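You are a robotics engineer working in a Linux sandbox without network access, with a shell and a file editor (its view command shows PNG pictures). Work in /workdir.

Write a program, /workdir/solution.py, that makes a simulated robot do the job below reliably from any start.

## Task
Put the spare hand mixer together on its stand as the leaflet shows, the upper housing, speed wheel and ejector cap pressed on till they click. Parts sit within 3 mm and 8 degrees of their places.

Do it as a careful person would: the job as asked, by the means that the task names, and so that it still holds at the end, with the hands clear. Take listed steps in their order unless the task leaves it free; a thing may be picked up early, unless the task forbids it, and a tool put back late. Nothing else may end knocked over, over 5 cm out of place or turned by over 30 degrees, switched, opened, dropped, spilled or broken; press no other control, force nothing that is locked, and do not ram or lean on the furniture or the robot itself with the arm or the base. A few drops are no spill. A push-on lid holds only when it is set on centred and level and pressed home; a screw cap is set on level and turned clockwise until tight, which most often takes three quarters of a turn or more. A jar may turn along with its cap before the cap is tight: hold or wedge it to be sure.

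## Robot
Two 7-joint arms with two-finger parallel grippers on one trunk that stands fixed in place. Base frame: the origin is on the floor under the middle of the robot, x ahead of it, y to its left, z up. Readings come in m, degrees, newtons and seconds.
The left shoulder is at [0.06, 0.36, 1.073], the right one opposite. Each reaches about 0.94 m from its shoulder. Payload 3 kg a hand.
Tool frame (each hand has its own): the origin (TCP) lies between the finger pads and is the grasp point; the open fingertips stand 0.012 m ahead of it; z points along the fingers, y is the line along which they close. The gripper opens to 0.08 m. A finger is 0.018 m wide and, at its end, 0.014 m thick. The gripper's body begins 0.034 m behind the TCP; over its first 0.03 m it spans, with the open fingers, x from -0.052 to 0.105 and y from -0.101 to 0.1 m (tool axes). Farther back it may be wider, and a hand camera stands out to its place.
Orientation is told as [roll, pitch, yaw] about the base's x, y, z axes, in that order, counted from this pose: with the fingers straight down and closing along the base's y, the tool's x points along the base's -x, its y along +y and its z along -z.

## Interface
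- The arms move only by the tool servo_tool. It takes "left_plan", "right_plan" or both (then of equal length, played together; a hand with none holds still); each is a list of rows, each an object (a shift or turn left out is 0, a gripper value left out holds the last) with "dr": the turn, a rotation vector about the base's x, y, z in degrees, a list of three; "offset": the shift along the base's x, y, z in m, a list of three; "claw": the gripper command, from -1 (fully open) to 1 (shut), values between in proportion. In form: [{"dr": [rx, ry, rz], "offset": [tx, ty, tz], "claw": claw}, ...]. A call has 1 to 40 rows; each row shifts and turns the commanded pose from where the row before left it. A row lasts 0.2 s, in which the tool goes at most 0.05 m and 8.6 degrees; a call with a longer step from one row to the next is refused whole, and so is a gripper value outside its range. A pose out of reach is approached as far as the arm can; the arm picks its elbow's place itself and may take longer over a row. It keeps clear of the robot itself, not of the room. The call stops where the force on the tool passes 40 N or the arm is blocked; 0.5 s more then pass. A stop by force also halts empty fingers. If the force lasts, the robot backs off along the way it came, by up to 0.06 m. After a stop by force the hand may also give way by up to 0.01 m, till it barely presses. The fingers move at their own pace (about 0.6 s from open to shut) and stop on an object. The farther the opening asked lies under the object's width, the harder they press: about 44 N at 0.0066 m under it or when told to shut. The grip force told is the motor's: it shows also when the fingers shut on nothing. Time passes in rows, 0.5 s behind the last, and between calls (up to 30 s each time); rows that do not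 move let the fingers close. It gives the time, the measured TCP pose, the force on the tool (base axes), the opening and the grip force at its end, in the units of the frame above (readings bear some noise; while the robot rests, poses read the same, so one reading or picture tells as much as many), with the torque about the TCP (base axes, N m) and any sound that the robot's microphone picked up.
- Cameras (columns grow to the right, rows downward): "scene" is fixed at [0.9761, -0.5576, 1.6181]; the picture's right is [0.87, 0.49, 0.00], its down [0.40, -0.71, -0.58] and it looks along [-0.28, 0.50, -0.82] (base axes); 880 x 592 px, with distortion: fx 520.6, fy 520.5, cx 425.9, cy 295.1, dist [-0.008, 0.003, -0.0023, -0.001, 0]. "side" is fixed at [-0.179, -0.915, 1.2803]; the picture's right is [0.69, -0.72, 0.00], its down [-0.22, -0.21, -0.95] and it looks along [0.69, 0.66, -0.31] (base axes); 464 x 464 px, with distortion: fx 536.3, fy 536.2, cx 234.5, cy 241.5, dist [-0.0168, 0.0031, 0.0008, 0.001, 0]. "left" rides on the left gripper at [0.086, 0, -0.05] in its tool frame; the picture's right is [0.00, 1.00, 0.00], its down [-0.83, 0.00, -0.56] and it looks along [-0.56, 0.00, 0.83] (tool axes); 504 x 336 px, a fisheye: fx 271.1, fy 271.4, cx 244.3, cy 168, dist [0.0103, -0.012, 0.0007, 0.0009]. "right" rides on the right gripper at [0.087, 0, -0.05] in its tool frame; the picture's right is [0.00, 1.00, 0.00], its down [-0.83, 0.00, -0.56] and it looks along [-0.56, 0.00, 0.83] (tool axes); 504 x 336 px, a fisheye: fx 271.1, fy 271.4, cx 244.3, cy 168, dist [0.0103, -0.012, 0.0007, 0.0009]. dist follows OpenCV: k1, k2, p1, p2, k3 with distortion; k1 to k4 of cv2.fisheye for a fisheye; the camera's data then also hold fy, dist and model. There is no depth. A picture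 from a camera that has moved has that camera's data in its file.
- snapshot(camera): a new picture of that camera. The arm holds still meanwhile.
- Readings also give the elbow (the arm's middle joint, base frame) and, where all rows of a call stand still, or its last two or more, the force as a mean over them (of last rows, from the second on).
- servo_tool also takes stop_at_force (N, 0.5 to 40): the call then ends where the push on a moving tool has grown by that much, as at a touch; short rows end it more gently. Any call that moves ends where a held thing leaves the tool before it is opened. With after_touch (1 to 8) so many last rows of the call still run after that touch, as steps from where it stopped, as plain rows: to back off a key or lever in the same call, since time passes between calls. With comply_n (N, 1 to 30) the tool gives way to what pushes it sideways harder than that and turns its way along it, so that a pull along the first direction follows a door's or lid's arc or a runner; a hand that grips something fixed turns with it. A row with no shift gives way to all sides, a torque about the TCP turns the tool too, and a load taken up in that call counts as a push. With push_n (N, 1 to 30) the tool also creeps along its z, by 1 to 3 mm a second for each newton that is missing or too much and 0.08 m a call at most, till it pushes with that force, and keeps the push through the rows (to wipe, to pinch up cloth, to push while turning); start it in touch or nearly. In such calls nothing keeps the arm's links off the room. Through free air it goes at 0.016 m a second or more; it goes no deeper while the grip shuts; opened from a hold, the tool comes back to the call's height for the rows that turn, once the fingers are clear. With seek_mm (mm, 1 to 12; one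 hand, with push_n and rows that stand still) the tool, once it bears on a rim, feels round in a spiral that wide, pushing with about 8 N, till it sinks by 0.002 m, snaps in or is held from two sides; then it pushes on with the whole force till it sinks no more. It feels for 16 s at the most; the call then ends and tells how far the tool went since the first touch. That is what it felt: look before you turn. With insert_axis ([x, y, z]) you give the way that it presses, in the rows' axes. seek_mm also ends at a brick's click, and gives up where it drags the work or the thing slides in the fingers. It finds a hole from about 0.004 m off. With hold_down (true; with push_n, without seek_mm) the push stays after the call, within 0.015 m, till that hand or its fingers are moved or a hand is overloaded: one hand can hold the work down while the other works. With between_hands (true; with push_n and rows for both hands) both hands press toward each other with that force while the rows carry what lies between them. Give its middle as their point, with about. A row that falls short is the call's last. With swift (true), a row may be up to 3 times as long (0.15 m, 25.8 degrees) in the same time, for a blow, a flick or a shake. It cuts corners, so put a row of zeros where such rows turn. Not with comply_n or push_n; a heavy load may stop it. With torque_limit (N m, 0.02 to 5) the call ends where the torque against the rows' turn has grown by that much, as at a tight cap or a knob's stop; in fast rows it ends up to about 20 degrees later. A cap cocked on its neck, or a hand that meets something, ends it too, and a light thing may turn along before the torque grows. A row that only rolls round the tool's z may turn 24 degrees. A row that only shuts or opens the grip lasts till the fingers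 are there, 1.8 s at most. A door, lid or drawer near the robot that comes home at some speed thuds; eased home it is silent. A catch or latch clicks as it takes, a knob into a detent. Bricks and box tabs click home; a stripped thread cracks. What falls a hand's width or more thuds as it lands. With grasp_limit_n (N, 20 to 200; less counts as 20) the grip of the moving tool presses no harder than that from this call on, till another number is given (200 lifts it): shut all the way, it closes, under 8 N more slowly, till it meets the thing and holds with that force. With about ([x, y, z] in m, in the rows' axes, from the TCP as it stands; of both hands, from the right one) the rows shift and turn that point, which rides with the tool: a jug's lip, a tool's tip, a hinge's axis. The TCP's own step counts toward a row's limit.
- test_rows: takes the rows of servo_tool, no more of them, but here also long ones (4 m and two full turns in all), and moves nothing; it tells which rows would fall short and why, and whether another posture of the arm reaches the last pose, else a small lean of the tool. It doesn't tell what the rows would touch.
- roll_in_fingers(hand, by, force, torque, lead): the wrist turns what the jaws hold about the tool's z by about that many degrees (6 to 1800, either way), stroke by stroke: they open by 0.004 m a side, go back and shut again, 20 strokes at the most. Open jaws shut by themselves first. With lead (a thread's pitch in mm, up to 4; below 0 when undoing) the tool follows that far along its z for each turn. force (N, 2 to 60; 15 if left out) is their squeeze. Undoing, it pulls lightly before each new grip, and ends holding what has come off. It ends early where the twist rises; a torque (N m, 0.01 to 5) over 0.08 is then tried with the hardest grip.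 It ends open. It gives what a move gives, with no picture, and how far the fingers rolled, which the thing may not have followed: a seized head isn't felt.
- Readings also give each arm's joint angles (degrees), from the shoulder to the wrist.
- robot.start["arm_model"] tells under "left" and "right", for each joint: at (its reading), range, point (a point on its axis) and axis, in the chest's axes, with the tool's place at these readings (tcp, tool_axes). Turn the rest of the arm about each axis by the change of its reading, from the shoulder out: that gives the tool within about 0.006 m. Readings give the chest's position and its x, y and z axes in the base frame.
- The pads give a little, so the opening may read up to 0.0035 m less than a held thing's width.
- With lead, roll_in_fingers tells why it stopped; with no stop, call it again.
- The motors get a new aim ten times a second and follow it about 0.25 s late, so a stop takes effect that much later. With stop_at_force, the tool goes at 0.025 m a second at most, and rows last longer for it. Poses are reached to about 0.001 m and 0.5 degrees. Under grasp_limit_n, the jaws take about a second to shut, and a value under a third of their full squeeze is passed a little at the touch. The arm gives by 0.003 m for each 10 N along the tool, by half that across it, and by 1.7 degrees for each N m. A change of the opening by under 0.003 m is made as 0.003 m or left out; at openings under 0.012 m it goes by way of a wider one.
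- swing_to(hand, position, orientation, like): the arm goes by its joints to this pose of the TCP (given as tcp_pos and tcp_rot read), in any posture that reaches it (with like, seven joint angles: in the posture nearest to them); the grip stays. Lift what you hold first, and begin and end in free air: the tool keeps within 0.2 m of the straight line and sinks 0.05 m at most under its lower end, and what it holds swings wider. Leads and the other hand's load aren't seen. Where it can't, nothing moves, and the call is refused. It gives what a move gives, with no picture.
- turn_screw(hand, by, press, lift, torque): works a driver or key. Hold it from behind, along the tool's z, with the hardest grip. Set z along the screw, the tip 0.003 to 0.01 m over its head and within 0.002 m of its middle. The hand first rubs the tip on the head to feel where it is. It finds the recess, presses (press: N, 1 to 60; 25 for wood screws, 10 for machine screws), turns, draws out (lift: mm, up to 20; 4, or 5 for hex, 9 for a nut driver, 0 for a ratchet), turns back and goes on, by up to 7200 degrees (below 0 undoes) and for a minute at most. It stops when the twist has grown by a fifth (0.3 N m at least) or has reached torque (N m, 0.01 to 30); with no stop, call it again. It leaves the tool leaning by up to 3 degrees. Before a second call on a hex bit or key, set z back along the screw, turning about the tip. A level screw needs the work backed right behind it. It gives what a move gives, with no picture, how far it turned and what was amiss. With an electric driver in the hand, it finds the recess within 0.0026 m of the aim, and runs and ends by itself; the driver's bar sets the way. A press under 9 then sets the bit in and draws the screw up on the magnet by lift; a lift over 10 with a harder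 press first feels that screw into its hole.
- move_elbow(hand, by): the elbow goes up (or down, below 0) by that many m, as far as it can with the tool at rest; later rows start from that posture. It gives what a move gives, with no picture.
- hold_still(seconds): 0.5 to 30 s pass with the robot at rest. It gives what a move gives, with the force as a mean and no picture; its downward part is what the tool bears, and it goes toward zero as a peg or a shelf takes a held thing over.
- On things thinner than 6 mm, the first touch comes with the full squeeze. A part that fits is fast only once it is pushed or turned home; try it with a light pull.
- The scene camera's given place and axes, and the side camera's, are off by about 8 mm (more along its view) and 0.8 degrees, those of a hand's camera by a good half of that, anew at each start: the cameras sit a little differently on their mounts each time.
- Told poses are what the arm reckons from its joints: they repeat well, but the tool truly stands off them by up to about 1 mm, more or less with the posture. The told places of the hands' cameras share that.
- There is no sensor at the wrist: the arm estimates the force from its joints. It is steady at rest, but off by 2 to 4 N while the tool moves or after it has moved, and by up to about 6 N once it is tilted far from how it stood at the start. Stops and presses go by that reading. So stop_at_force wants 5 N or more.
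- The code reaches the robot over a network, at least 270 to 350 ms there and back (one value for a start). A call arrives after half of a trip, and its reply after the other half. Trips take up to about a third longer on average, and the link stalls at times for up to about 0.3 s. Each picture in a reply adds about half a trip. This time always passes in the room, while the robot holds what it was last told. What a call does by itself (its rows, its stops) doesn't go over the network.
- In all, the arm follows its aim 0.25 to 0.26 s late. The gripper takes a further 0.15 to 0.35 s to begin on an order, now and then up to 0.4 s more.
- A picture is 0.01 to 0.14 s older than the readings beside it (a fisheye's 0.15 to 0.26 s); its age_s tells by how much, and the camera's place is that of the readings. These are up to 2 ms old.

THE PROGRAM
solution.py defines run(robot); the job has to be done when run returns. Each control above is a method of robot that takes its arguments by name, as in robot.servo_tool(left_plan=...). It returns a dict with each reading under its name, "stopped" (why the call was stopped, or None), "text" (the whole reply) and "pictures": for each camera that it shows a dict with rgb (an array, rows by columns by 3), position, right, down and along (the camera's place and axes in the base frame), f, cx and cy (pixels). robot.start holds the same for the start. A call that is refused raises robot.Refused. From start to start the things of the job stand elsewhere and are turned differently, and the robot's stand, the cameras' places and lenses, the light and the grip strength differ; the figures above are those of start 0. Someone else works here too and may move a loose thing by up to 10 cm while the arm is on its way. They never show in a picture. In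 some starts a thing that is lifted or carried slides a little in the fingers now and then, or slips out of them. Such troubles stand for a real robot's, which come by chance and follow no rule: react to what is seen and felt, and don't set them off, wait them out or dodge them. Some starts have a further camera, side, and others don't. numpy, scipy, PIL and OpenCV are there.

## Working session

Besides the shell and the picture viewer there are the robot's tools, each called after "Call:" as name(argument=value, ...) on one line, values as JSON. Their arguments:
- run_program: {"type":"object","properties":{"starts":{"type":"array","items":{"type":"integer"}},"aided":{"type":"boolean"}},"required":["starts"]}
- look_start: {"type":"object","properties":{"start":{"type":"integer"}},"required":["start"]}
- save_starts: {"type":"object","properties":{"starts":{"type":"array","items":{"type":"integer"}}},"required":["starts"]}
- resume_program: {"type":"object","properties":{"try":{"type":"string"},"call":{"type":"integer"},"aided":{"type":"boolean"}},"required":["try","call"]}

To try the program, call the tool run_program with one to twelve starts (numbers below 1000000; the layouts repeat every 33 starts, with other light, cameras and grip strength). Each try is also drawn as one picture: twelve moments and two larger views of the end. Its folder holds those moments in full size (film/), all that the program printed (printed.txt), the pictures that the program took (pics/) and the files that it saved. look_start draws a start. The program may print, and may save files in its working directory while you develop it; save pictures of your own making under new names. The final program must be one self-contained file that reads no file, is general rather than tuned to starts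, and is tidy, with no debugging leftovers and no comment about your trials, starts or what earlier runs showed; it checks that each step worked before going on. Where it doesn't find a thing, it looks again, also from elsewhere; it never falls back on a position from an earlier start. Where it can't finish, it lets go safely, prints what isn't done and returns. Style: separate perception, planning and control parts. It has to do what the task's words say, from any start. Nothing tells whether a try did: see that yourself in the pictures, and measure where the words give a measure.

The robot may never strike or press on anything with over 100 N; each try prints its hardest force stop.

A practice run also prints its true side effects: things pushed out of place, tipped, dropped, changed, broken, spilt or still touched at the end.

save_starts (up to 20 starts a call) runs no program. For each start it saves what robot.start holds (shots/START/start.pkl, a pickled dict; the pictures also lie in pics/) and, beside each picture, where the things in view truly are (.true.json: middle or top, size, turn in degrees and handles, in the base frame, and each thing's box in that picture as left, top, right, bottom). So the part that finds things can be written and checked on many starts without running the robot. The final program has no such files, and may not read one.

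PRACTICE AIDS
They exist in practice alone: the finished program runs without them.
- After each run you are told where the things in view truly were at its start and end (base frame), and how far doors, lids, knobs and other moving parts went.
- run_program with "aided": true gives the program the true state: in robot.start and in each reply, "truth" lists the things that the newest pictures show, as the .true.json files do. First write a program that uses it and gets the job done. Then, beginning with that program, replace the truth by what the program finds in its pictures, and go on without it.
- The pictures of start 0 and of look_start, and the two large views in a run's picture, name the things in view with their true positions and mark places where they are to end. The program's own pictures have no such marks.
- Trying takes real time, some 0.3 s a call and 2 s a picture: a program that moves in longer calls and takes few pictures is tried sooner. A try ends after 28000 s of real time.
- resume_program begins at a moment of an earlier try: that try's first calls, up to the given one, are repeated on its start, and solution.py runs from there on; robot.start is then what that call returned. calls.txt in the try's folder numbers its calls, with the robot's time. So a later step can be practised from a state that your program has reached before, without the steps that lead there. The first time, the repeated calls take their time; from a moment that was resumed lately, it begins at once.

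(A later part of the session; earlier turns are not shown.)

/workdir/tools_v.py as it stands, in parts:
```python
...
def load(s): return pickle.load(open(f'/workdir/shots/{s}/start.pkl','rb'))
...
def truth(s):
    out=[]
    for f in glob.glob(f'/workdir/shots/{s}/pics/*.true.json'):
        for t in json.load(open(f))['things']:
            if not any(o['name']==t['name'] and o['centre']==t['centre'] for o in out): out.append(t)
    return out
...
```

```bash
cd /workdir; cat src/f_find.py dev.py tools_v.py kin.py r1.py
```

```text
def find_mount(view):
    """Finds how a hand's camera sits on its mount, from the two finger pads in its picture."""
    camera, reach, guesses = view.camera, 45, []
    for along in range(-15, 16, 3):
        camera.pose = camera.told @ shift(z=along)
        pads = [Edges(view, finger) for finger in view.fingers]
        scores = [pad.scores(reach, by_colour=False) for pad in pads]
        guesses.append((*peak(sum(ndimage.maximum_filter(s, 5) for s in scores)), camera.pose, pads, scores))
    common, _, camera.pose, pads, scores = max(guesses, key=lambda guess: guess[1])
    column, row = common + reach
    for pad, score in zip(pads, scores):
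        pad.assume(common + peak(np.pad(score, 3)[row:row + 7, column:column + 7])[0])
    solve(pads, [camera])
    fit([(view, finger) for finger in view.fingers], [camera])
    return min(Edges(view, finger).support() for finger in view.fingers)


def best_match(view, body, poses, others, reach, keep=3):
    """Tries the body at these poses, each within reach mm, refines the best and tells how like it is."""
    tried = []
    for pose in poses:
        body.pose = pose
        edges = Edges(view, body, others)
        pixels = int(np.clip(reach * view.scale(body.centre(view.tools)), 2, MARGIN - 4))
        offset, score = peak(edges.scores(pixels, by_colour=STEEL not in body.kind.colours))
        tried.append((score * min(1, 2 * edges.in_sight), pose, edges.assume(offset)))
    results = []
    for _, pose, edges in sorted(tried, key=lambda t: -t[0])[:keep]:
        body.pose = body.prior = pose
        solve([edges], [body])
        fit([(view, body)], [body], others)
        edges = Edges(view, body, others)
        results.append((edges.likeness() * min(1, 3 * edges.in_sight), body.pose))
    likeness, body.pose = max(results, key=lambda result: result[0])
    return likeness


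def colour_spots(view, kind, level, others):
    """Where patches of the kind's colour lie over the table, those nearest to its size first."""
    shape = kind.shape
    height = level + shape.middle[2]
    taken = cv2.dilate(view.covered([*others, *view.fingers]), np.ones((5, 5), np.uint8))
    mask = (view.coloured(kind.colours[:1]) > 0) & view.over_table(level + shape.middle[2] / 2) & (taken == 0)
    mask = ndimage.binary_opening(mask, np.ones((2, 2)))
    labels, count = ndimage.label(ndimage.binary_dilation(mask, iterations=10 if kind is MOTOR else 2))
    spots = []
    for label in range(1, count + 1):
        pixels = np.argwhere(mask & (labels == label))[:, ::-1]
        spot = view.on_level(pixels.mean(axis=0), height)
        extents = np.sort(np.ptp(shape.bounds, axis=0))
        share = len(pixels) / view.scale(spot) ** 2 / (extents[1] * extents[2])
        if len(pixels) > 8 and 0.03 < share < 4:
            spots.append((abs(np.log(share / 0.7)), spot))
    return [spot for _, spot in sorted(spots, key=lambda s: s[0])]


def recognise(view, kind, level, others, rests=(np.eye(4),), spots=None):
    """Looks for a thing of this kind that rests on the level in one of these ways: (likeness, body)."""
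    shape, best = kind.shape, (0.0, None)
    step = np.clip(600 / shape.radius, 6, 20)
    for spot in (colour_spots(view, kind, level, others) if spots is None else spots)[:4]:
        poses = []
        for rest in rests:
            period = kind.period if lean(rest) < 1 else 360
            for yaw in np.arange(0, max(period, 1), step):
                pose = shift(z=level) @ turn(z=yaw) @ rest
                middle = apply(pose, shape.middle)
                poses.append(shift(*view.on_level(view.project(spot), middle[2]) - middle) @ pose)
        body = Body(kind, poses[0])
        likeness = best_match(view, body, poses, others, 6 + 0.3 * shape.radius, 3 if kind.period != 360 else 5)
        best = max(best, (likeness, body), key=lambda found: found[0])
        if likeness > 0.6:
            break
    return best
"""development helpers"""
import glob,types,sys,pickle,json,cv2,time,numpy as np
from tools_v import *
np.set_printoptions(suppress=True,precision=2,linewidth=200)
def source(): return ''.join(open(f).read() for f in sorted(glob.glob('/workdir/src/*.py')))
open('/tmp/SRC.py','w').write(source())
exec(compile(source(),'/tmp/SRC.py','exec'),globals())
KIND={'mixer stand':STAND,'drying board':BOARD,'lower mixer housing':LOWER,'upper mixer housing':UPPER,'mixer motor':MOTOR,'worm wheel':WHEEL,'brush holder':BRUSH,'speed switch':SWITCH,'ejector yoke':YOKE,'ejector spring':SPRING,'ejector cap':CAP,'speed wheel':DIAL,'spare beater':BEATER,'leaflet':LEAFLET}
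def tpose(t): return shift(t['centre'][0]*1000,t['centre'][1]*1000,t['foot_top_z'][0]*1000)@turn(z=t['yaw'])@shift(3*(t['name']=='mixer motor'))
def tb(t): b=Body(KIND[t['name']],tpose(t));b.tilt=t.get('tilt',0);return b
def tbs(T): return [tb(t) for t in T or [] if t['name'] in KIND]
def rd_pose(r,h):
    T=shift(*np.array(r[h+'_tcp_pos'])*1000);T[:3,:3]=Rotation.from_euler('xyz',r[h+'_tcp_rot'],degrees=True).as_matrix()@np.diag([-1,1,-1]);return T
def rd_tools(r): return {h:rd_pose(r,h) for h in('left','right')}
def start_view(s,h):
    S=load(s) if isinstance(s,int) else s;p=S['pictures'][h]
    if h in('scene','side'): return View(p,Camera(p),rd_tools(S))
    v=View(p,Camera(p,h,rd_pose(S,h)),rd_tools(S),80);find_mount(v);v.tints;return v
def run_views(run,s):
    C={h:start_view(s,h).camera for h in('left','right','scene')};V=[]
    for p in pics(run):
        h=p['cam'];v=View(p,C[h],rd_tools(p['read']),p['read'].get(h+'_gripper_width',0)*1000);v.truth=tbs(p['truth']);v.tag=p.get('tag');V.append(v)
    return V
def overlay(v,bodies,k=3,others=(),pad=12,flip=True):
    im=up(bright(v.smooth,0.8),k).copy();allp=[]
    for b in bodies:
        e=Edges(v,b,list(others)+list(bodies)).match(2);allp.append(e.pixels)
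        for p,f,t in zip(e.pixels,e.found,e.trust):
            c=(0,255,0) if abs(f)<0.7 and t>.3 else (255,0,0) if t>.3 else (0,0,255)
            cv2.circle(im,tuple(np.round(((p+.5)*k-.5)*4).astype(int)),3 if k<2.5 else 4,c,-1,cv2.LINE_AA,2)
    a=np.concatenate(allp) if allp else []
    if len(a) and pad is not None:
        lo=np.maximum(a.min(0)-pad,0)*k;hi=(a.max(0)+pad)*k
        im=im[int(lo[1]):int(hi[1]),int(lo[0]):int(hi[0])]
    return np.ascontiguousarray(im[::-1,::-1]) if flip and v.camera.carrier else im
def mosaic(ims,name,W=1600):
    rows=[[]];w=0
    for i in ims:
        if i.shape[1]>W: i=cv2.resize(i,None,fx=W/i.shape[1]-1e-3,fy=W/i.shape[1]-1e-3,interpolation=cv2.INTER_AREA)
        if w+i.shape[1]>W: rows.append([]);w=0
        rows[-1].append(i);w+=i.shape[1]
    out=[]
    for r in rows:
        if not r: continue
        h=max(i.shape[0] for i in r);a=np.zeros((h,W,3),np.uint8);x=0
        for i in r: a[:i.shape[0],x:x+i.shape[1]]=i;x+=i.shape[1]
        out.append(a)
    save(name,np.vstack(out))
def perr(b,T):
    c=[t for t in T if t.kind is b.kind]
    if not c: return np.full(3,np.nan)
    t=min(c,key=lambda t:distance(t.pose,b.pose));d=difference(b.pose,t.pose);return np.r_[d[:2],wrap(heading(b.pose)-heading(t.pose),b.kind.period) if b.kind.period else 0]
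import cv2,numpy as np,pickle,json
def load(s): return pickle.load(open(f'/workdir/shots/{s}/start.pkl','rb'))
def save(name,rgb): cv2.imwrite(f'/workdir/view/{name}.png',np.ascontiguousarray(rgb[...,::-1]))
def up(a,k): return cv2.resize(a,None,fx=k,fy=k,interpolation=cv2.INTER_CUBIC)
import glob
def truth(s):
    out=[]
    for f in glob.glob(f'/workdir/shots/{s}/pics/*.true.json'):
        for t in json.load(open(f))['things']:
            if not any(o['name']==t['name'] and o['centre']==t['centre'] for o in out): out.append(t)
    return out
def bright(a,g=1.0):
    a=a.astype(float); a=a/np.percentile(a,99.5); return (np.clip(a,0,1)**g*255).astype(np.uint8)
def sheet(P,name,k=2,crop=None,cols=3,flip=True,g=0.8):
    ims=[]
    for p in P:
        a=p['rgb']
        if crop: w,h=crop; a=a[168-h:168+h,244-w:244+w]
        if flip: a=a[::-1,::-1]
        a=up(bright(a,g),k); cv2.putText(a,str(p.get('i',''))+' '+p.get('tag',''),(5,20),0,0.6,(255,255,0),2); ims.append(a)
    while len(ims)%cols: ims.append(ims[0]*0)
    save(name,np.vstack([np.hstack(ims[i:i+cols]) for i in range(0,len(ims),cols)]))
def pics(run):
    P=pickle.load(open(glob.glob(f'/workdir/runs/{run}*/pics.pkl')[0],'rb'))
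    for i,p in enumerate(P): p['i']=i
    return P
import numpy as np
from scipy.spatial.transform import Rotation as Rot
class Kin:
    def __init__(s,m,chest):
        s.at=np.array(m['at']);s.rng=np.array(m['range']);s.pt=np.array(m['point'])+chest
        s.ax=np.array(m['axis']);s.ax/=np.linalg.norm(s.ax,axis=1)[:,None]
        s.tcp=np.array(m['tcp'])+chest;s.R=np.array(m['tool_axes']).T
    def fk(s,q):
        R=np.eye(3);t=np.zeros(3);P=[];A=[]
        Rs=Rot.from_rotvec(s.ax*np.radians(q-s.at)[:,None]).as_matrix()
        for i in range(7):
            P.append(R@s.pt[i]+t);A.append(R@s.ax[i])
            t=t+R@(s.pt[i]-Rs[i]@s.pt[i]);R=R@Rs[i]
        return R@s.tcp+t,R@s.R,np.array(P),np.array(A)
    def ik(s,p,R,q=None,n=60):
        q=(s.at if q is None else np.array(q,float)).copy()
        for _ in range(n):
            t,Rr,P,A=s.fk(q)
            e=np.r_[p-t,0.2*Rot.from_matrix(R@Rr.T).as_rotvec()]
            if np.linalg.norm(e)<1e-4: break
            J=np.vstack([np.cross(A,t-P).T,0.2*A.T])
            dq=np.degrees(J.T@np.linalg.solve(J@J.T+1e-4*np.eye(6),e))
            dq*=min(1,15/np.abs(dq).max())
            q=np.clip(q+dq,s.rng[:,0]+2,s.rng[:,1]-2)
        return q,np.linalg.norm(e)
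from dev import *
import collections
R=collections.defaultdict(list)
for s in range(int(sys.argv[1]),33,4):
    T=tbs(truth(s))
    for h,kinds in(('right',(STAND,UPPER,MOTOR,YOKE,BRUSH,BRUSH,SWITCH,CAP,DIAL,LEAFLET)),('left',(BOARD,LOWER,WHEEL,WHEEL))):
        v=start_view(s,h);found=[]
        for k in kinds:
            t=time.time();l,b=recognise(v,k,740+8*(k is WHEEL),found);vis=[round(float(Edges(v,x,T).in_sight),2) for x in T if x.kind is k]
            if b and l>.25: found.append(b)
            R[k.name].append(f"{s}:{l:.2f}"+(f" {perr(b,T).round(0)}" if b and not np.abs(perr(b,T)).max()<4 else '')+(f" vis{vis}" if vis and min(vis)<.8 else '')+(f" t{time.time()-t:.0f}" if time.time()-t>3 else ''))
for k in R: print(k,' | '.join(R[k]))
```

```bash
cd /workdir; cat exp/base.py exp/t1.py exp/t2.py exp/t3.py exp/t4.py
```

```text
import pickle
DOWN = np.diag([-1.0, 1.0, -1.0, 1.0])
def tool(x,y,z,yaw=0,tilt=0): return shift(x,y,z)@turn(z=yaw)@turn(y=-tilt)@DOWN
def rd_pose(r,h):
    T=shift(*np.array(r[h+'_tcp_pos'])*1000);T[:3,:3]=Rotation.from_euler('xyz',r[h+'_tcp_rot'],degrees=True).as_matrix()@DOWN[:3,:3];return T
def tpose(t): return shift(t['centre'][0]*1000,t['centre'][1]*1000,t['foot_top_z'][0]*1000)@turn(z=t['yaw'])
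np.set_printoptions(suppress=True,precision=1,linewidth=200)
class X:
    def __init__(s,robot):
        s.r=robot;s.last=robot.start;s.aim={h:rd_pose(s.last,h) for h in('left','right')};s.pics=[];s.T=robot.start.get('truth') or []
    def pose(s,h): return rd_pose(s.last,h)
    def call(s,h,rows,**k):
        s.last=s.r.servo_tool(**{h+'_plan':rows},**k)
        if s.last['stopped']:
            s.aim[h]=s.pose(h);print('  STOP',s.last['stopped'],s.pose(h)[:3,3],s.last[h+'_contact_force'])
        ex=[l for l in s.last['text'].split('\n') if not l.startswith(('clock','left_','right_','chest'))]
        if any(w in s.last['text'] for w in('sound','short','click','thud','heard')): print('  TEXT',ex)
        return s.last
    def go(s,h,*poses,v=45,w=8,op=None,hold=0,**k):
        rows=[]
        for p in poses:
            d=difference(p,s.aim[h]);n=int(max(1,np.ceil(max(np.linalg.norm(d[:3])/v,np.linalg.norm(d[3:])/w))))
            rows+=[dict(offset=(d[:3]/n/1000).tolist(),dr=(d[3:]/n).tolist()) for _ in range(n)];s.aim[h]=p
        rows+=[dict(offset=[0,0,0]) for _ in range(hold)]
        if op is not None: rows[0]['claw']=1-op/40
        while rows:
            s.call(h,rows[:40],**k);rows=rows[40:]
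            if s.last['stopped']: break
        return s.last
    def by(s,h,x=0,y=0,z=0,**k): return s.go(h,shift(x,y,z)@s.aim[h],**k)
    def grip(s,h,op,**k):
        s.call(h,[dict(claw=1-op/40)],**k);s.rep(h,'grip %g'%op)
    def rep(s,h,tag=''):
        print(tag,'pos',s.pose(h)[:3,3],'err',difference(s.pose(h),s.aim[h]),'F',np.array(s.last[h+'_contact_force']),'w',round(s.last[h+'_gripper_width']*1000,1),'gf',s.last[h+'_finger_force'])
    def snap(s,cam,tag='',show=()):
        r=s.r.snapshot(camera=cam);pic=dict(r['pictures'][cam]);pic['tag']=tag;pic['cam']=cam
        pic['truth']=r.get('truth');pic['read']={k:v for k,v in s.last.items() if k not in('pictures','truth','text','arm_model')}
        s.pics.append(pic);pickle.dump(s.pics,open('pics.pkl','wb'))
        for t in pic['truth'] or []:
            if t['name'] in show: print('  truth',tag,t['name'],t['centre'],t['yaw'],t.get('tilt'),t['foot_top_z'])
        return pic
    def get(s,name,i=0): return tpose([t for t in s.T if t['name']==name][i])
    def look(s,h,target,dist,az,el):
        R=tool(0,0,0,az,55.8-el);al=R[:3,:3]@[-0.562,0,0.827]
        s.go(h,shift(*(np.array(target)-al*dist-R[:3,:3]@[86.5,0,-50]))@R,hold=4)
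def run(robot):
    x=X(robot);L='left';R='right'
    S=x.get('mixer stand');H=S@shift(-16,0,20)
    # fingertip length: touch the table with the right hand
    x.go(R,tool(590,-300,850),tool(590,-300,765),op=20,hold=2)
    x.by(R,z=-25,v=2,stop_at_force=6);x.rep(R,'table');print(x.last['text'])
    x.by(R,z=100);x.go(R,tool(500,-400,1000))
    # lower housing
    P=x.get('lower mixer housing');G=tool(-12,-38,30,0,-12)@turn(z=180)
    g=P@G;print(heading(g@DOWN),g[:3,2])
    g=P@tool(-12,-38,30,0,12);G=inverse(P)@g
    x.go(L,shift(z=60)@g,op=24,hold=4);x.snap(L,'pre lower')
    x.go(L,g,v=10,hold=2,stop_at_force=10);x.rep(L,'at')
    x.grip(L,0);x.by(L,z=70,v=15,hold=4);x.rep(L,'lifted');x.snap(L,'held lower',['lower mixer housing'])
    x.go(L,shift(z=50)@H@G,v=25,hold=4);x.rep(L,'above');print(x.last['left_joint angles'])
    x.go(L,shift(z=16)@H@G,v=15,hold=4);x.snap(L,'above lower',['lower mixer housing'])
    x.go(L,shift(z=-4)@H@G,v=2,stop_at_force=8);x.rep(L,'down');print((H@G)[:3,3])
    x.grip(L,20);x.by(L,z=80,v=15,hold=3);x.snap(L,'placed lower',['lower mixer housing','mixer stand'])
    x.go(L,tool(550,300,1000))
    c=apply(H,[0,0,15])
    for d,az,el,dx in((150,0,75,0),(130,0,55,-45),(130,0,55,45),(150,90,55,0),(120,45,70,50),(120,45,70,-40),(160,0,35,0),(110,0,88,35),(110,0,88,-35),(150,-70,60,20)):
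        x.look(R,apply(H,[dx,0,15]),d+25,az,el);x.snap(R,'empty')
    x.go(R,tool(600,-250,950))
import sys;sys.path.insert(0,'/workdir')
from tools_v import truth
def transfer(x,h,name,P,G,T,op,low,rel,above=60,force=7,press=0):
    print('==',name);g=P@G
    x.go(h,shift(z=max(0,900-x.aim[h][2,3]))@x.aim[h],shift(z=900-g[2,3])@g,shift(z=45)@g,op=op,hold=4);x.snap(h,'pre '+name)
    x.go(h,g,v=10,hold=2,stop_at_force=10);x.rep(h,'at')
    x.grip(h,0);x.by(h,z=60,v=15,hold=4);x.rep(h,'lifted');x.snap(h,'held '+name,[name])
    t=T@G
    x.go(h,shift(z=t[2,3]+above-x.aim[h][2,3])@x.aim[h],shift(z=above)@t,v=30);x.go(h,shift(z=22)@t,v=15,hold=4);x.snap(h,'above '+name,[name]);print(x.last[h+'_joint angles'])
    x.go(h,shift(z=low)@t,v=2,stop_at_force=force);x.rep(h,'down');print('  left',round(x.pose(h)[2,3]-t[2,3],1))
    if press:
        x.go(h,shift(z=-12)@t,v=1,stop_at_force=press);x.rep(h,'pressed');print('  left',round(x.pose(h)[2,3]-t[2,3],1))
    x.grip(h,rel);x.by(h,z=60,v=15,hold=3);x.snap(h,'placed '+name,[name,'lower mixer housing'])
def run(robot):
    x=X(robot);L='left';R='right';x.T=truth(0)
    H=shift(764.2,-90,760)@turn(z=-89.5)
    transfer(x,R,'mixer motor',x.get('mixer motor')@shift(3),tool(0,0,37,180),H@shift(0,0,3),60,0,52)
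    x.go(R,tool(600,-300,950))
    for i,y in((1,17.5),(0,-17.5)):
        P=x.get('worm wheel',i);P[:3,:3]=np.eye(3);T=H@shift(-50,y,3);T[:3,:3]=np.eye(3)
        transfer(x,L,'worm wheel',P,tool(0,0,35,-29,14),T,28,-3,22)
    x.go(L,tool(600,300,950))
    for i,y in((1,19.5),(0,-19.5)):
        transfer(x,R,'brush holder',x.get('brush holder',i),tool(0,0,37,180),H@shift(33.5,y,3),28,0,22)
    transfer(x,R,'speed switch',x.get('speed switch'),tool(0,0,34.5,180),H@shift(74,0,3),40,0,34)
    transfer(x,R,'ejector yoke',x.get('ejector yoke'),tool(0,0,14,90),H@shift(-50,0,34),32,-3,26,above=70)
    x.go(R,tool(600,-300,950))
    P=x.get('ejector spring');P[:3,:3]=np.eye(3);T=H@shift(-50,0,43);T[:3,:3]=np.eye(3)
    transfer(x,L,'ejector spring',P,tool(0,0,17,-29,14),T,28,-3,22)
    x.go(L,tool(600,300,950))
    for d,az,el,dx in((150,20,65,0),(130,0,40,-45),(130,0,40,45),(150,90,50,0),(120,45,65,50),(120,45,60,-40),(150,-40,40,-20)):
        x.look(R,apply(H,[dx,0,25]),d+25,az,el);x.snap(R,'full')
    x.go(R,tool(600,-250,950))
import sys;sys.path.insert(0,'/workdir')
from tools_v import truth
def transfer(x,h,name,P,G,T,op,low,rel,above=60,force=7,press=0):
    print('==',name);g=P@G
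    x.go(h,shift(z=max(0,900-x.aim[h][2,3]))@x.aim[h],shift(z=900-g[2,3])@g,shift(z=45)@g,op=op,hold=4);x.snap(h,'pre '+name)
    x.go(h,g,v=10,hold=2,stop_at_force=10);x.rep(h,'at')
    x.grip(h,0);x.by(h,z=60,v=15,hold=4);x.rep(h,'lifted');x.snap(h,'held '+name,[name])
    t=T@G
    x.go(h,shift(z=t[2,3]+above-x.aim[h][2,3])@x.aim[h],shift(z=above)@t,v=30);x.go(h,shift(z=22)@t,v=15,hold=4);x.snap(h,'above '+name,[name]);print(x.last[h+'_joint angles'])
    x.go(h,shift(z=low)@t,v=2,stop_at_force=force);x.rep(h,'down');print('  left',round(x.pose(h)[2,3]-t[2,3],1))
    if press:
        x.go(h,shift(z=-12)@t,v=1,stop_at_force=press);x.rep(h,'pressed');print('  left',round(x.pose(h)[2,3]-t[2,3],1))
    x.grip(h,rel);x.by(h,z=60,v=15,hold=3);x.snap(h,'placed '+name,[name,'lower mixer housing'])
def run(robot):
    x=X(robot);L='left';R='right';x.T=truth(0)
    H=shift(764.2,-90,760)@turn(z=-90)
    U=H@shift(0,0,27.6)
    transfer(x,R,'upper mixer housing',x.get('upper mixer housing'),tool(5,0,86,180),U,46,-3,44,above=80,press=35)
    transfer(x,R,'ejector cap',x.get('ejector cap')@turn(z=120),tool(0,0,14,20),U@shift(-56,0,93.4)@turn(z=90),34,-3,30,press=30)
    transfer(x,R,'speed wheel',x.get('speed wheel')@turn(z=65),tool(0,0,14,0),U@shift(-20,0,93.4)@turn(z=180),36,-3,32,press=30)
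    for d,az,el,dx in((150,20,55,-20),(130,0,25,-35),(130,60,30,-35)):
        x.look(R,apply(U,[dx,0,75]),d+25,az,el);x.snap(R,'done',['upper mixer housing','ejector cap','speed wheel'])
    x.go(R,tool(600,-250,950))
import sys;sys.path.insert(0,'/workdir')
from tools_v import truth
def run(robot):
    x=X(robot);L='left';R='right';x.T=truth(0);N=['spare beater']
    S=x.get('mixer stand')
    for i,y,az in((1,28,78),(0,-28,72)):
        P=x.get('spare beater',i)@turn(z=90);P[2,3]=748
        if i==0:P[0,3]=847
        G=tool(0,0,112,0,35);g=P@G
        x.go(L,shift(z=80)@g@shift(z=-30),op=66,hold=4);x.snap(L,'pre',N)
        x.go(L,g@shift(z=-45),hold=4,v=20);x.snap(L,'pre2',N)
        x.go(L,g,v=8,hold=2,stop_at_force=8);x.rep(L,'at')
        x.grip(L,0);x.by(L,z=60,v=10,hold=4);x.rep(L,'lifted');x.snap(L,'held',N)
        B=shift(640,20,860)@turn(z=-110)
        x.go(L,B@G,hold=3);x.snap(L,'held2',N);print(x.last['left_joint angles'])
        G2=tool(0,0,50,180,85)
        x.go(R,B@G2@shift(z=-110),op=40,hold=4);x.snap(R,'see',N);print(x.last['right_joint angles'])
        x.go(R,B@G2@shift(z=-45),v=15,hold=4);x.snap(R,'see2',N);x.rep(R)
        x.go(R,B@G2,v=8,hold=4,stop_at_force=8);x.snap(R,'around',N);x.rep(R);x.snap('scene','ho')
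        x.grip(R,0);x.grip(L,66);x.go(L,B@G@shift(z=-70),v=15);x.go(L,tool(600,250,1000))
        x.snap(R,'has',N)
        T=shift(*apply(S,[102,y,20]))@turn(z=az+180)
        x.go(R,shift(y=-60,z=80)@T@G2,shift(z=45)@T@G2,hold=4);x.snap(R,'above',N);x.rep(R);print(x.last['right_joint angles'])
        x.go(R,shift(z=-2)@T@G2,v=2,stop_at_force=7);x.rep(R,'down');print('left',x.pose(R)[2,3]-(T@G2)[2,3]);x.snap('scene','in')
        x.grip(R,24);x.go(R,x.aim[R]@shift(z=-60),v=10,hold=3);x.snap(R,'placed',N)
        x.by(R,z=120);x.go(R,tool(620,-200,980,70,80))
```

View /workdir/start0/pics/000_scene.png

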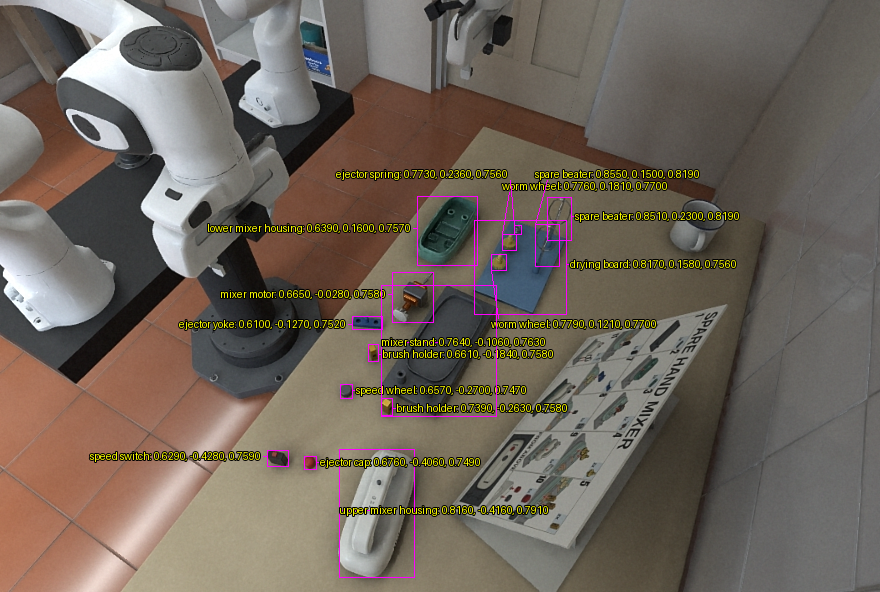

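```bash
cd /workdir; cat runs/011_start0/printed.txt | head -80; tail -5 runs/011_start0/calls.txt; python -c "
from tools_v import *
for t in truth(0): print(t)
S=load(0);print(S.keys());print(S['arm_model']['right'])
"
```

```text
  truth pre spare beater [0.848, 0.23, 0.819] -87.0 0 [0.748, 0.89]
  truth pre spare beater [0.855, 0.15, 0.819] -87.0 2 [0.747, 0.891]
  truth pre2 spare beater [0.848, 0.23, 0.819] -87.0 0 [0.748, 0.89]
  truth pre2 spare beater [0.855, 0.15, 0.819] -87.0 2 [0.747, 0.891]
at pos [854.6 149.6 860.8] err [-0.4 -0.4  0.8  0.1  0.   0.1] F [0.8 2.1 0.1] w 65.6 gf 0.1
grip 0 pos [854.6 149.7 860.9] err [-0.4 -0.3  0.9  0.1  0.   0.1] F [0.8 2.1 0.2] w 43.8 gf 43.7
lifted pos [854.6 149.6 920.7] err [-0.4 -0.4  0.7  0.1  0.   0.1] F [ 1.1  0.6 -0.4] w 43.8 gf 43.1
  truth held spare beater [0.848, 0.23, 0.819] -87.0 0 [0.748, 0.89]
  truth held spare beater [0.855, 0.15, 0.879] -87.0 2 [0.807, 0.951]
  truth held2 spare beater [0.848, 0.23, 0.819] -87.0 0 [0.748, 0.89]
  truth held2 spare beater [0.641, 0.02, 0.931] 160.0 2 [0.86, 1.003]
[-29.7, 49.9, 65.3, 100.1, -11.7, 51.3, -79.0]
  truth see spare beater [0.848, 0.23, 0.819] -87.0 0 [0.748, 0.89]
  truth see spare beater [0.641, 0.02, 0.931] 160.0 2 [0.86, 1.003]
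[-40.2, 42.7, 56.3, 126.2, 102.7, 44.5, -166.3]
  truth see2 spare beater [0.848, 0.23, 0.819] -87.0 0 [0.748, 0.89]
  truth see2 spare beater [0.641, 0.02, 0.931] 160.0 2 [0.859, 1.003]
 pos [624.  -22.  913.3] err [-0.7  0.1 -0.6  0.3 -0.1  0.3] F [-2.9  0.   2.1] w 40.0 gf 0.0
  truth around spare beater [0.848, 0.23, 0.819] -87.0 0 [0.748, 0.89]
  truth around spare beater [0.641, 0.02, 0.931] 160.0 2 [0.859, 1.003]
 pos [639.7  20.  909.7] err [-0.3  0.  -0.3  0.3 -0.1  0.3] F [-1.7 -0.9 -0.3] w 40.0 gf 0.0
grip 0 pos [640.5  20.  909.6] err [ 0.5  0.  -0.4  0.3 -0.   0.2] F [ 0.5 -1.6 -0.4] w 4.5 gf 44.1
grip 66 pos [639.9  19.8 973.7] err [-0.1 -0.2  1.7  0.1  0.2  0.2] F [ 0.5 -0.5 -0.1] w 65.9 gf 0.0
  truth has spare beater [0.848, 0.23, 0.819] -87.0 0 [0.748, 0.89]
  truth has spare beater [0.64, 0.022, 0.931] 160.0 1 [0.859, 1.002]
  truth above spare beater [0.848, 0.23, 0.819] -87.0 0 [0.748, 0.89]
  truth above spare beater [0.792, -0.206, 0.876] 168.0 1 [0.804, 0.947]
 pos [ 791.9 -208.   854.7] err [-0.1  0.  -0.3 -0.  -0.1  0.1] F [-1.4  0.1  2.8] w 4.5 gf 44.6
[-27.3, 65.8, 35.9, 79.7, 65.1, 61.2, -134.6]
  STOP stopped in row 9 (right hand): the force on the tool changed by as much as was asked; the commanded pose now lies on the row's line, as far along as the tool got [ 791.9 -207.1  841.8] [-3.3, -0.7, 3.5]
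down pos [ 791.9 -207.1  841.8] err [0. 0. 0. 0. 0. 0.] F [-3.3 -0.7  3.5] w 4.5 gf 44.2
left 31.799999999999955
grip 24 pos [ 791.6 -207.2  842.8] err [-0.3 -0.1  1.   0.5 -0.3  0.1] F [-1.5  0.6  5.5] w 23.7 gf 0.1
  truth placed spare beater [0.848, 0.23, 0.819] -87.0 0 [0.748, 0.89]
  truth placed spare beater [0.78, -0.262, 0.852] 168.0 29 [0.778, 0.925]
  truth pre spare beater [0.848, 0.23, 0.819] -87.0 0 [0.748, 0.89]
  truth pre spare beater [0.621, -0.196, 0.984] 160.0 24 [0.909, 1.058]
  truth pre2 spare beater [0.848, 0.23, 0.819] -87.0 0 [0.748, 0.89]
  truth pre2 spare beater [0.621, -0.196, 0.984] 160.0 24 [0.909, 1.058]
at pos [847.3 228.6 861.5] err [ 0.3 -1.4  1.5  0.3 -0.2  0. ] F [0.4 0.8 0. ] w 65.9 gf 0.1
grip 0 pos [847.3 228.7 861.5] err [ 0.3 -1.3  1.5  0.3 -0.2  0. ] F [0.4 0.8 0. ] w 43.8 gf 43.7
lifted pos [846.5 228.6 920.8] err [-0.5 -1.4  0.8  0.3 -0.2  0. ] F [ 0.6  2.8 -1. ] w 43.8 gf 43.5
  truth held spare beater [0.847, 0.229, 0.879] -87.0 1 [0.807, 0.95]
  truth held spare beater [0.621, -0.196, 0.984] 160.0 24 [0.909, 1.058]
  truth held2 spare beater [0.64, 0.019, 0.931] 160.0 0 [0.86, 1.002]
  truth held2 spare beater [0.621, -0.195, 0.984] 160.0 24 [0.909, 1.058]
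[-36.2, 68.9, 80.2, 98.4, -38.2, 58.6, -63.9]
  truth see spare beater [0.64, 0.018, 0.931] 160.0 0 [0.86, 1.003]
  truth see spare beater [0.602, -0.083, 0.912] 159.0 13 [0.837, 0.987]
[-35.2, 38.3, 50.5, 126.6, 105.6, 49.7, -165.3]
  truth see2 spare beater [0.64, 0.019, 0.931] 160.0 0 [0.86, 1.003]
  truth see2 spare beater [0.624, -0.023, 0.906] 159.0 13 [0.832, 0.981]
 pos [624.2 -23.  913.9] err [-0.5 -0.9 -0.   0.7 -0.2  0.1] F [-3.3  0.1  1.3] w 39.7 gf 0.0
  TEXT ["right joints allow a turn about the tool's z of: [290.0, -40.0]", 'heard: thud']
  truth around spare beater [0.64, 0.019, 0.931] 160.0 0 [0.86, 1.003]
  truth around spare beater [0.616, 0.083, 0.013] 42.0 82 [-0.029, 0.055]
 pos [639.6  19.4 910.1] err [-0.4 -0.6  0.1  0.7 -0.2 -0. ] F [-3.2 -1.1  1.4] w 39.7 gf 0.0
grip 0 pos [640.   19.1 910. ] err [ 0.  -0.9  0.   0.7 -0.2 -0. ] F [-1.8 -1.5  1.5] w 4.5 gf 43.7
grip 66 pos [639.8  19.2 974.3] err [-0.2 -0.8  2.3  0.  -0.2  0.1] F [ 0.8 -0.1  1.6] w 65.9 gf 0.0
  truth has spare beater [0.639, 0.019, 0.931] 160.0 0 [0.86, 1.002]
  truth has spare beater [0.616, 0.083, 0.013] 42.0 82 [-0.029, 0.055]
  truth above spare beater [0.735, -0.208, 0.876] 162.0 0 [0.804, 0.947]
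  truth above spare beater [0.616, 0.083, 0.013] 42.0 82 [-0.029, 0.055]
 pos [ 735.6 -208.3  854.1] err [-0.4 -0.3 -0.9  0.5 -0.3 -0.2] F [-3.3 -1.1  1. ] w 4.5 gf 44.3
[-31.1, 55.6, 35.1, 98.8, 80.0, 57.5, -147.9]
  STOP stopped in row 9 (right hand): the force on the tool changed by as much as was asked; the commanded pose now lies on the row's line, as far along as the tool got [ 735.7 -208.2  842.9] [-1.1, 0.4, 2.2]
down pos [ 735.7 -208.2  842.9] err [0. 0. 0. 0. 0. 0.] F [-1.1  0.4  2.2] w 4.5 gf 43.5
left 32.89999999999998
grip 24 pos [ 735.6 -208.2  843.1] err [-0.1  0.   0.2  0.  -0.2 -0.1] F [-1.5  0.9  2.9] w 24.6 gf 0.3
  truth placed spare beater [0.717, -0.261, 0.852] 163.0 27 [0.778, 0.926]
  truth placed spare beater [0.616, 0.083, 0.013] 42.0 82 [-0.029, 0.055]
248 497.2 s servo_tool
249 500.1 s servo_tool
250 500.4 s snapshot
251 502.1 s servo_tool
252 503.6 s servo_tool
{'name': 'lower mixer housing', 'centre': [0.639, 0.16, 0.757], 'size': [0.184, 0.082, 0.034], 'yaw': -89.0, 'tilt': 0, 'foot_top_z': [0.74, 0.774], 'box': [127, 258, 185, 290]}
{'name': 'worm wheel', 'centre': [0.776, 0.181, 0.77], 'size': [0.029, 0.029, 0.044], 'yaw': -87.0, 'tilt': 0, 'foot_top_z': [0.748, 0.792], 'box': [184, 247, 194, 259]}
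{'name': 'brush holder', 'centre': [0.661, -0.184, 0.758], 'size': [0.012, 0.014, 0.036], 'yaw': -125.0, 'tilt': 0, 'foot_top_z': [0.74, 0.776], 'box': [254, 300, 261, 317]}
{'name': 'spare beater', 'centre': [0.851, 0.23, 0.819], 'size': [0.046, 0.046, 0.142], 'yaw': -87.0, 'tilt': 2, 'foot_top_z': [0.747, 0.891], 'box': [190, 206, 201, 244]}
{'name': 'worm wheel', 'centre': [0.779, 0.121, 0.77], 'size': [0.029, 0.029, 0.044], 'yaw': -87.0, 'tilt': 0, 'foot_top_z': [0.748, 0.792], 'box': [198, 252, 209, 264]}
{'name': 'brush holder', 'centre': [0.739, -0.263, 0.758], 'size': [0.012, 0.014, 0.036], 'yaw': -94.0, 'tilt': 0, 'foot_top_z': [0.74, 0.776], 'box': [302, 299, 310, 317]}
{'name': 'spare beater', 'centre': [0.855, 0.15, 0.819], 'size': [0.046, 0.046, 0.142], 'yaw': -87.0, 'tilt': 2, 'foot_top_z': [0.747, 0.891], 'box': [210, 210, 222, 250]}
{'name': 'mixer motor', 'centre': [0.665, -0.028, 0.758], 'size': [0.126, 0.044, 0.036], 'yaw': -92.0, 'tilt': 0, 'foot_top_z': [0.74, 0.776], 'box': [194, 280, 234, 303]}
{'name': 'speed switch', 'centre': [0.629, -0.428, 0.759], 'size': [0.012, 0.026, 0.039], 'yaw': -73.0, 'tilt': 0, 'foot_top_z': [0.74, 0.779], 'box': [335, 341, 346, 363]}
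{'name': 'ejector yoke', 'centre': [0.61, -0.127, 0.752], 'size': [0.018, 0.056, 0.024], 'yaw': -67.0, 'tilt': 0, 'foot_top_z': [0.74, 0.764], 'box': [216, 305, 232, 320]}
{'name': 'ejector spring', 'centre': [0.773, 0.236, 0.756], 'size': [0.013, 0.013, 0.016], 'yaw': -87.0, 'tilt': 0, 'foot_top_z': [0.748, 0.764]}
{'name': 'upper mixer housing', 'centre': [0.816, -0.416, 0.791], 'size': [0.184, 0.082, 0.103], 'yaw': -78.0, 'tilt': 0, 'foot_top_z': [0.74, 0.843], 'box': [340, 276, 428, 341]}
{'name': 'speed wheel', 'centre': [0.657, -0.27, 0.747], 'size': [0.021, 0.021, 0.014], 'yaw': -65.0, 'tilt': 0, 'foot_top_z': [0.74, 0.754], 'box': [280, 320, 290, 331]}
{'name': 'ejector cap', 'centre': [0.676, -0.406, 0.749], 'size': [0.018, 0.018, 0.018], 'yaw': -120.0, 'tilt': 0, 'foot_top_z': [0.74, 0.757], 'box': [340, 338, 349, 348]}
{'name': 'drying board', 'centre': [0.817, 0.158, 0.756], 'size': [0.22, 0.13, 0.033], 'yaw': -87.0, 'tilt': 0, 'foot_top_z': [0.74, 0.773], 'box': [162, 243, 247, 277]}
{'name': 'mixer stand', 'centre': [0.764, -0.106, 0.763], 'size': [0.256, 0.112, 0.046], 'yaw': -90.0, 'tilt': 0, 'foot_top_z': [0.74, 0.786], 'box': [210, 268, 316, 314]}
dict_keys(['stopped', 'text', 'clock', 'left_tcp_pos', 'left_tcp_rot', 'left_contact_force', 'left_torque', 'left_gripper_width', 'left_finger_force', 'left_joint angles', 'left_elbow', 'right_tcp_pos', 'right_tcp_rot', 'right_contact_force', 'right_torque', 'right_gripper_width', 'right_finger_force', 'right_joint angles', 'right_elbow', 'chest position', 'chest axes', 'pictures', 'arm_model'])
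{'at': [6.24, -12.31, 6.11, 133.64, 1.56, 58.55, 11.43], 'range': [[-164.0, 164.0], [-99.0, 99.0], [-164.0, 164.0], [6.0, 174.0], [-164.0, 164.0], [-33.0, 179.0], [-209.0, 119.0]], 'point': [[0.06, -0.36, 0.0], [0.06, -0.36, 0.0], [-0.007, -0.3673, 0.3087], [0.0717, -0.3499, 0.3262], [0.4347, -0.2744, 0.1966], [0.4347, -0.2744, 0.1966], [0.5211, -0.2569, 0.0897]], 'axis': [[0.0, 0.0, 1.0], [-0.1086, 0.9941, 0.0], [-0.2119, -0.0232, 0.977], [-0.2114, 0.9771, -0.0227], [0.8367, 0.1689, -0.5209], [-0.1975, 0.9803, 0.0006], [0.0008, 0.0008, -1.0]], 'slides': [False, False, False, False, False, False, False], 'tcp': [0.5212, -0.2568, -0.0103], 'tool_axes': [[-1.0, 0.0007, -0.0008], [0.0007, 1.0, 0.0008], [0.0008, 0.0008, -1.0]]}
```

```bash
cd /workdir; grep -v "truth held\|truth above\|^at pos\|^lifted" runs/009_start0/printed.txt | cut -c1-170 | sed 's/the force on the tool changed by as much as was asked; the commanded pose now lies on.*//' | head -90; grep -v "truth held\|truth above\|^at pos\|^lifted" runs/010_start0/printed.txt | cut -c1-200 | head -50
```

```text
== mixer motor
grip 0 pos [665.2 -31.5 777. ] err [ 0.3 -0.5  0.  -0.4  0.1 -0.1] F [-0.6  0.6 -0.2] w 43.8 gf 44.3
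[11.9, 56.1, 13.2, 70.2, -13.6, 55.2, -63.3]
  STOP stopped in row 10 (right hand): 
down pos [764.6 -90.8 806.7] err [0. 0. 0. 0. 0. 0.] F [-0.4  0.3 -1.1] w 43.8 gf 43.8
  left 6.7
grip 52 pos [764.7 -90.8 806.7] err [0.1 0.  0.  0.  0.  0. ] F [-0.4  0.6  0.8] w 51.8 gf 0.1
  truth placed mixer motor lower mixer housing [0.764, -0.09, 0.777] -89.0 0 [0.76, 0.794]
  truth placed mixer motor mixer motor [0.764, -0.087, 0.782] -89.0 0 [0.764, 0.8]
== worm wheel
grip 0 pos [778.3 122.1 783.2] err [-0.7  1.1  0.2 -0.1  0.2 -0. ] F [1.2 1.4 1. ] w 11.8 gf 44.3
[27.2, 64.2, 3.1, 58.3, -3.5, 43.7, 1.3]
  STOP stopped in row 12 (left hand): 
down pos [781.  -39.1 804.8] err [0. 0. 0. 0. 0. 0.] F [0.  0.1 1.2] w 11.8 gf 43.5
  left 6.8
grip 22 pos [780.5 -40.3 805.3] err [-0.5 -1.2  0.5  0.  -0.1 -0.1] F [-1.6 -1.6  2.2] w 21.4 gf 0.1
  truth placed worm wheel lower mixer housing [0.765, -0.089, 0.777] -90.0 0 [0.76, 0.794]
  truth placed worm wheel worm wheel [0.776, 0.181, 0.77] -87.0 0 [0.748, 0.792]
  truth placed worm wheel worm wheel [0.782, -0.039, 0.788] -87.0 0 [0.766, 0.81]
== worm wheel
grip 0 pos [775.4 180.4 782.7] err [-0.6 -0.6 -0.3 -0.  -0.1  0. ] F [2.1 1.2 1.6] w 11.8 gf 44.1
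[28.2, 56.7, 2.8, 72.7, -4.1, 36.7, 3.4]
  STOP stopped in row 13 (left hand): 
down pos [745.6 -40.  800.9] err [0. 0. 0. 0. 0. 0.] F [-0.6  0.5  1.5] w 11.8 gf 43.9
  left 2.9
grip 22 pos [746.6 -38.7 801.3] err [ 1.   1.3  0.4  0.1 -0.   0. ] F [1.  1.9 0.8] w 21.4 gf 0.1
  truth placed worm wheel lower mixer housing [0.763, -0.091, 0.777] -90.0 0 [0.76, 0.794]
  truth placed worm wheel worm wheel [0.745, -0.041, 0.788] -87.0 0 [0.766, 0.81]
  truth placed worm wheel worm wheel [0.78, -0.041, 0.788] -87.0 0 [0.766, 0.81]
== brush holder
grip 0 pos [ 738.7 -261.5  777. ] err [-0.3  1.5  0.  -0.1  0.1  0.2] F [-0.2  0.4  0.1] w 13.1 gf 43.8
[10.6, 57.8, 11.6, 66.7, -11.4, 56.8, -67.3]
  STOP stopped in row 9 (right hand): 
down pos [ 783.8 -122.4  809.5] err [0. 0. 0. 0. 0. 0.] F [ 0.3 -0.4  0.8] w 13.1 gf 44.3
  left 9.5
grip 22 pos [ 783.7 -122.4  809.5] err [-0.1  0.   0.   0.   0.   0. ] F [-0.1  0.   0.1] w 22.1 gf 0.0
  truth placed brush holder lower mixer housing [0.763, -0.091, 0.777] -90.0 0 [0.76, 0.794]
  truth placed brush holder brush holder [0.661, -0.184, 0.758] -125.0 0 [0.74, 0.776]
  truth placed brush holder brush holder [0.783, -0.124, 0.782] -89.0 0 [0.764, 0.8]
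== brush holder
grip 0 pos [ 660.5 -184.1  777. ] err [-0.5 -0.1  0.  -0.3 -0.1  0.1] F [-0.2  0.4  0.2] w 13.1 gf 44.3
[9.0, 49.7, 12.9, 82.2, -13.3, 49.3, -64.4]
  STOP stopped in row 9 (right hand): 
down pos [ 745.1 -123.2  809. ] err [0. 0. 0. 0. 0. 0.] F [-0.4  0.  -0.2] w 13.1 gf 43.9
  left 9.0
grip 22 pos [ 744.4 -123.4  809.3] err [-0.7 -0.2  0.3  0.   0.   0. ] F [-0.4 -0.4 -0.4] w 22.1 gf 0.1
  truth placed brush holder lower mixer housing [0.764, -0.09, 0.777] -90.0 0 [0.76, 0.794]
  truth placed brush holder brush holder [0.745, -0.124, 0.782] -93.0 0 [0.764, 0.8]
  truth placed brush holder brush holder [0.784, -0.123, 0.782] -89.0 0 [0.764, 0.8]
== speed switch
grip 0 pos [ 628.3 -428.5  774.6] err [-0.7 -0.5  0.1  0.1  0.1  0.1] F [-0.6  0.   0.5] w 25.0 gf 43.5
[6.2, 51.1, 12.3, 79.6, -12.3, 50.6, -68.8]
  STOP stopped in row 10 (right hand): 
down pos [ 765.2 -163.8  806.7] err [0. 0. 0. 0. 0. 0.] F [-1.1 -0.1  0.4] w 25.0 gf 44.1
  left 9.2
grip 34 pos [ 765.2 -163.8  806.7] err [0. 0. 0. 0. 0. 0.] F [-1.  -0.3 -0.3] w 33.9 gf 0.1
  truth placed speed switch lower mixer housing [0.764, -0.09, 0.777] -90.0 0 [0.76, 0.794]
  truth placed speed switch speed switch [0.765, -0.164, 0.783] -89.0 0 [0.764, 0.803]
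== ejector yoke
grip 0 pos [ 610.  -127.5  753.7] err [ 0.  -0.5 -0.3  0.1  0.2 -0.2] F [-0.6  2.2  1.4] w 17.0 gf 44.3
[23.8, 58.9, 0.9, 62.4, -0.6, 58.5, 24.2]
  STOP stopped in row 13 (right hand): 
down pos [763.9 -39.9 811.8] err [0. 0. 0. 0. 0. 0.] F [0.6 0.2 0.9] w 17.0 gf 44.0
  left 3.8
grip 26 pos [763.9 -39.9 811.8] err [0. 0. 0. 0. 0. 0.] F [0.8 0.5 0.5] w 25.9 gf 0.2
  truth placed ejector yoke lower mixer housing [0.764, -0.09, 0.777] -90.0 0 [0.76, 0.794]
  truth placed ejector yoke ejector yoke [0.764, -0.039, 0.81] -90.0 0 [0.798, 0.822]
== ejector spring
grip 0 pos [772.9 236.3 765.2] err [-0.1  0.3  0.2 -0.2  0.2 -0.1] F [0.6 0.3 1.9] w 12.2 gf 44.5
[28.6, 57.8, 1.4, 66.8, -1.3, 41.5, 1.0]
  STOP stopped in row 13 (left hand): 
down pos [764.9 -39.9 822.8] err [0. 0. 0. 0. 0. 0.] F [ 0.2 -0.1  2. ] w 12.2 gf 44.2
  left 2.8
grip 22 pos [763.6 -39.5 822.9] err [-1.3  0.4  0.1  0.   0.   0. ] F [ 0.9 -1.2  1.5] w 22.1 gf 0.1
  truth placed ejector spring lower mixer housing [0.764, -0.09, 0.777] -90.0 0 [0.76, 0.794]
  truth placed ejector spring ejector spring [0.763, -0.04, 0.815] -86.0 0 [0.807, 0.823]
== upper mixer housing
grip 0 pos [ 816.8 -420.4  825.7] err [-0.2  0.5 -0.3 -0.1 -0.  -0.3] F [-1.1  0.8  0.7] w 25.9 gf 44.3
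[13.5, 48.7, 10.7, 71.7, -9.6, 60.5, -64.6]
  STOP stopped in row 13 (right hand): the force on the tool changed by as much as was asked; the commanded pose now lies on the row's line, as far along as the tool got [764.3 -93.2 875.2] [-0.3, 0.2
down pos [764.3 -93.2 875.2] err [0. 0. 0. 0. 0. 0.] F [-0.3  0.2  1.9] w 25.9 gf 43.8
  left 1.6
pressed pos [765.  -93.9 874.6] err [ 0.8  1.1 13.  -0.1 -0.   0.1] F [-4.9 -0.4 21.3] w 25.9 gf 44.1
  left 1.0
  TEXT ["right joints allow a turn about the tool's z of: [200.0, -160.0]", 'heard: snap']
grip 44 pos [764.8 -93.6 873.6] err [ 0.6  1.4 12.  -0.1 -0.1  0.1] F [0.1 0.2 0.8] w 43.8 gf 0.1
  truth placed upper mixer housing lower mixer housing [0.764, -0.09, 0.777] -90.0 0 [0.76, 0.794]
  truth placed upper mixer housing upper mixer housing [0.764, -0.09, 0.84] -90.0 0 [0.788, 0.891]
== ejector cap
grip 0 pos [ 675.5 -406.5  753.1] err [-0.5 -0.5 -0.9  0.2 -0.  -0.1] F [0.4 0.3 0.4] w 17.0 gf 44.3
[22.6, 52.9, 3.6, 60.3, -2.8, 66.7, 6.0]
  STOP stopped in row 13 (right hand): the force on the tool changed by as much as was asked; the commanded pose now lies on the row's line, as far along as the tool got [764.2 -34.6 896.5] [0.3, -0.2
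down pos [764.2 -34.6 896.5] err [0. 0. 0. 0. 0. 0.] F [ 0.3 -0.2  1.7] w 17.0 gf 43.9
  left 1.5
  TEXT ["right joints allow a turn about the tool's z of: [120.0, -230.0]", 'heard: snap']
pressed pos [764.4 -34.1 895.5] err [ 0.2 -0.1 12.5  0.3 -0.3 -0.1] F [-4.7 -2.9 20.7] w 17.0 gf 43.4
  left 0.5
grip 30 pos [764.3 -34.3 895.5] err [ 0.1 -0.3 12.5  0.3 -0.2 -0.1] F [ 1.4  0.3 -0.3] w 29.8 gf 0.1
  truth placed ejector cap lower mixer housing [0.765, -0.09, 0.777] -90.0 0 [0.76, 0.794]
  truth placed ejector cap ejector cap [0.764, -0.034, 0.891] -120.0 0 [0.882, 0.9]
== speed wheel
grip 0 pos [ 656.2 -270.8  752.8] err [-0.8 -0.8 -1.2 -0.   0.2  0.2] F [-1.2  0.2  0.8] w 19.8 gf 44.2
[13.6, 49.7, 13.7, 67.3, -11.8, 64.3, -62.4]
  STOP stopped in row 13 (right hand): the force on the tool changed by as much as was asked; the commanded pose now lies on the row's line, as far along as the tool got [764.2 -70.  896.2] [1.0, -0.3
down pos [764.2 -70.  896.2] err [0. 0. 0. 0. 0. 0.] F [ 1.  -0.3  1.6] w 19.8 gf 43.7
  left 1.2
  TEXT ["right joints allow a turn about the tool's z of: [200.0, -160.0]", 'heard: snap']
pressed pos [764.6 -70.4 894.9] err [ 0.4 -0.4 11.9  0.2 -0.3  0.1] F [-2.  -2.2 17.5] w 19.8 gf 44.1
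  left -0.1
grip 32 pos [765.1 -70.3 893.9] err [ 0.9 -0.3 10.9  0.1 -0.3  0.1] F [ 0.7  0.7 -0.4] w 32.0 gf 0.0
  truth placed speed wheel lower mixer housing [0.764, -0.089, 0.777] -90.0 0 [0.76, 0.794]
  truth placed speed wheel speed wheel [0.764, -0.069, 0.889] 25.0 0 [0.882, 0.896]
  truth done upper mixer housing [0.764, -0.089, 0.84] -90.0 0 [0.788, 0.891]
  truth done speed wheel [0.764, -0.069, 0.889] 25.0 0 [0.882, 0.896]
  truth done ejector cap [0.764, -0.033, 0.891] -120.0 0 [0.882, 0.9]
  truth done upper mixer housing [0.764, -0.089, 0.84] -90.0 0 [0.788, 0.891]
  truth done speed wheel [0.764, -0.069, 0.889] 25.0 0 [0.882, 0.896]
  truth done ejector cap [0.764, -0.033, 0.891] -120.0 0 [0.882, 0.9]
  truth done upper mixer housing [0.764, -0.089, 0.84] -90.0 0 [0.788, 0.891]
  truth done speed wheel [0.764, -0.069, 0.889] 25.0 0 [0.882, 0.896]
  truth done ejector cap [0.764, -0.033, 0.891] -120.0 0 [0.882, 0.9]
```

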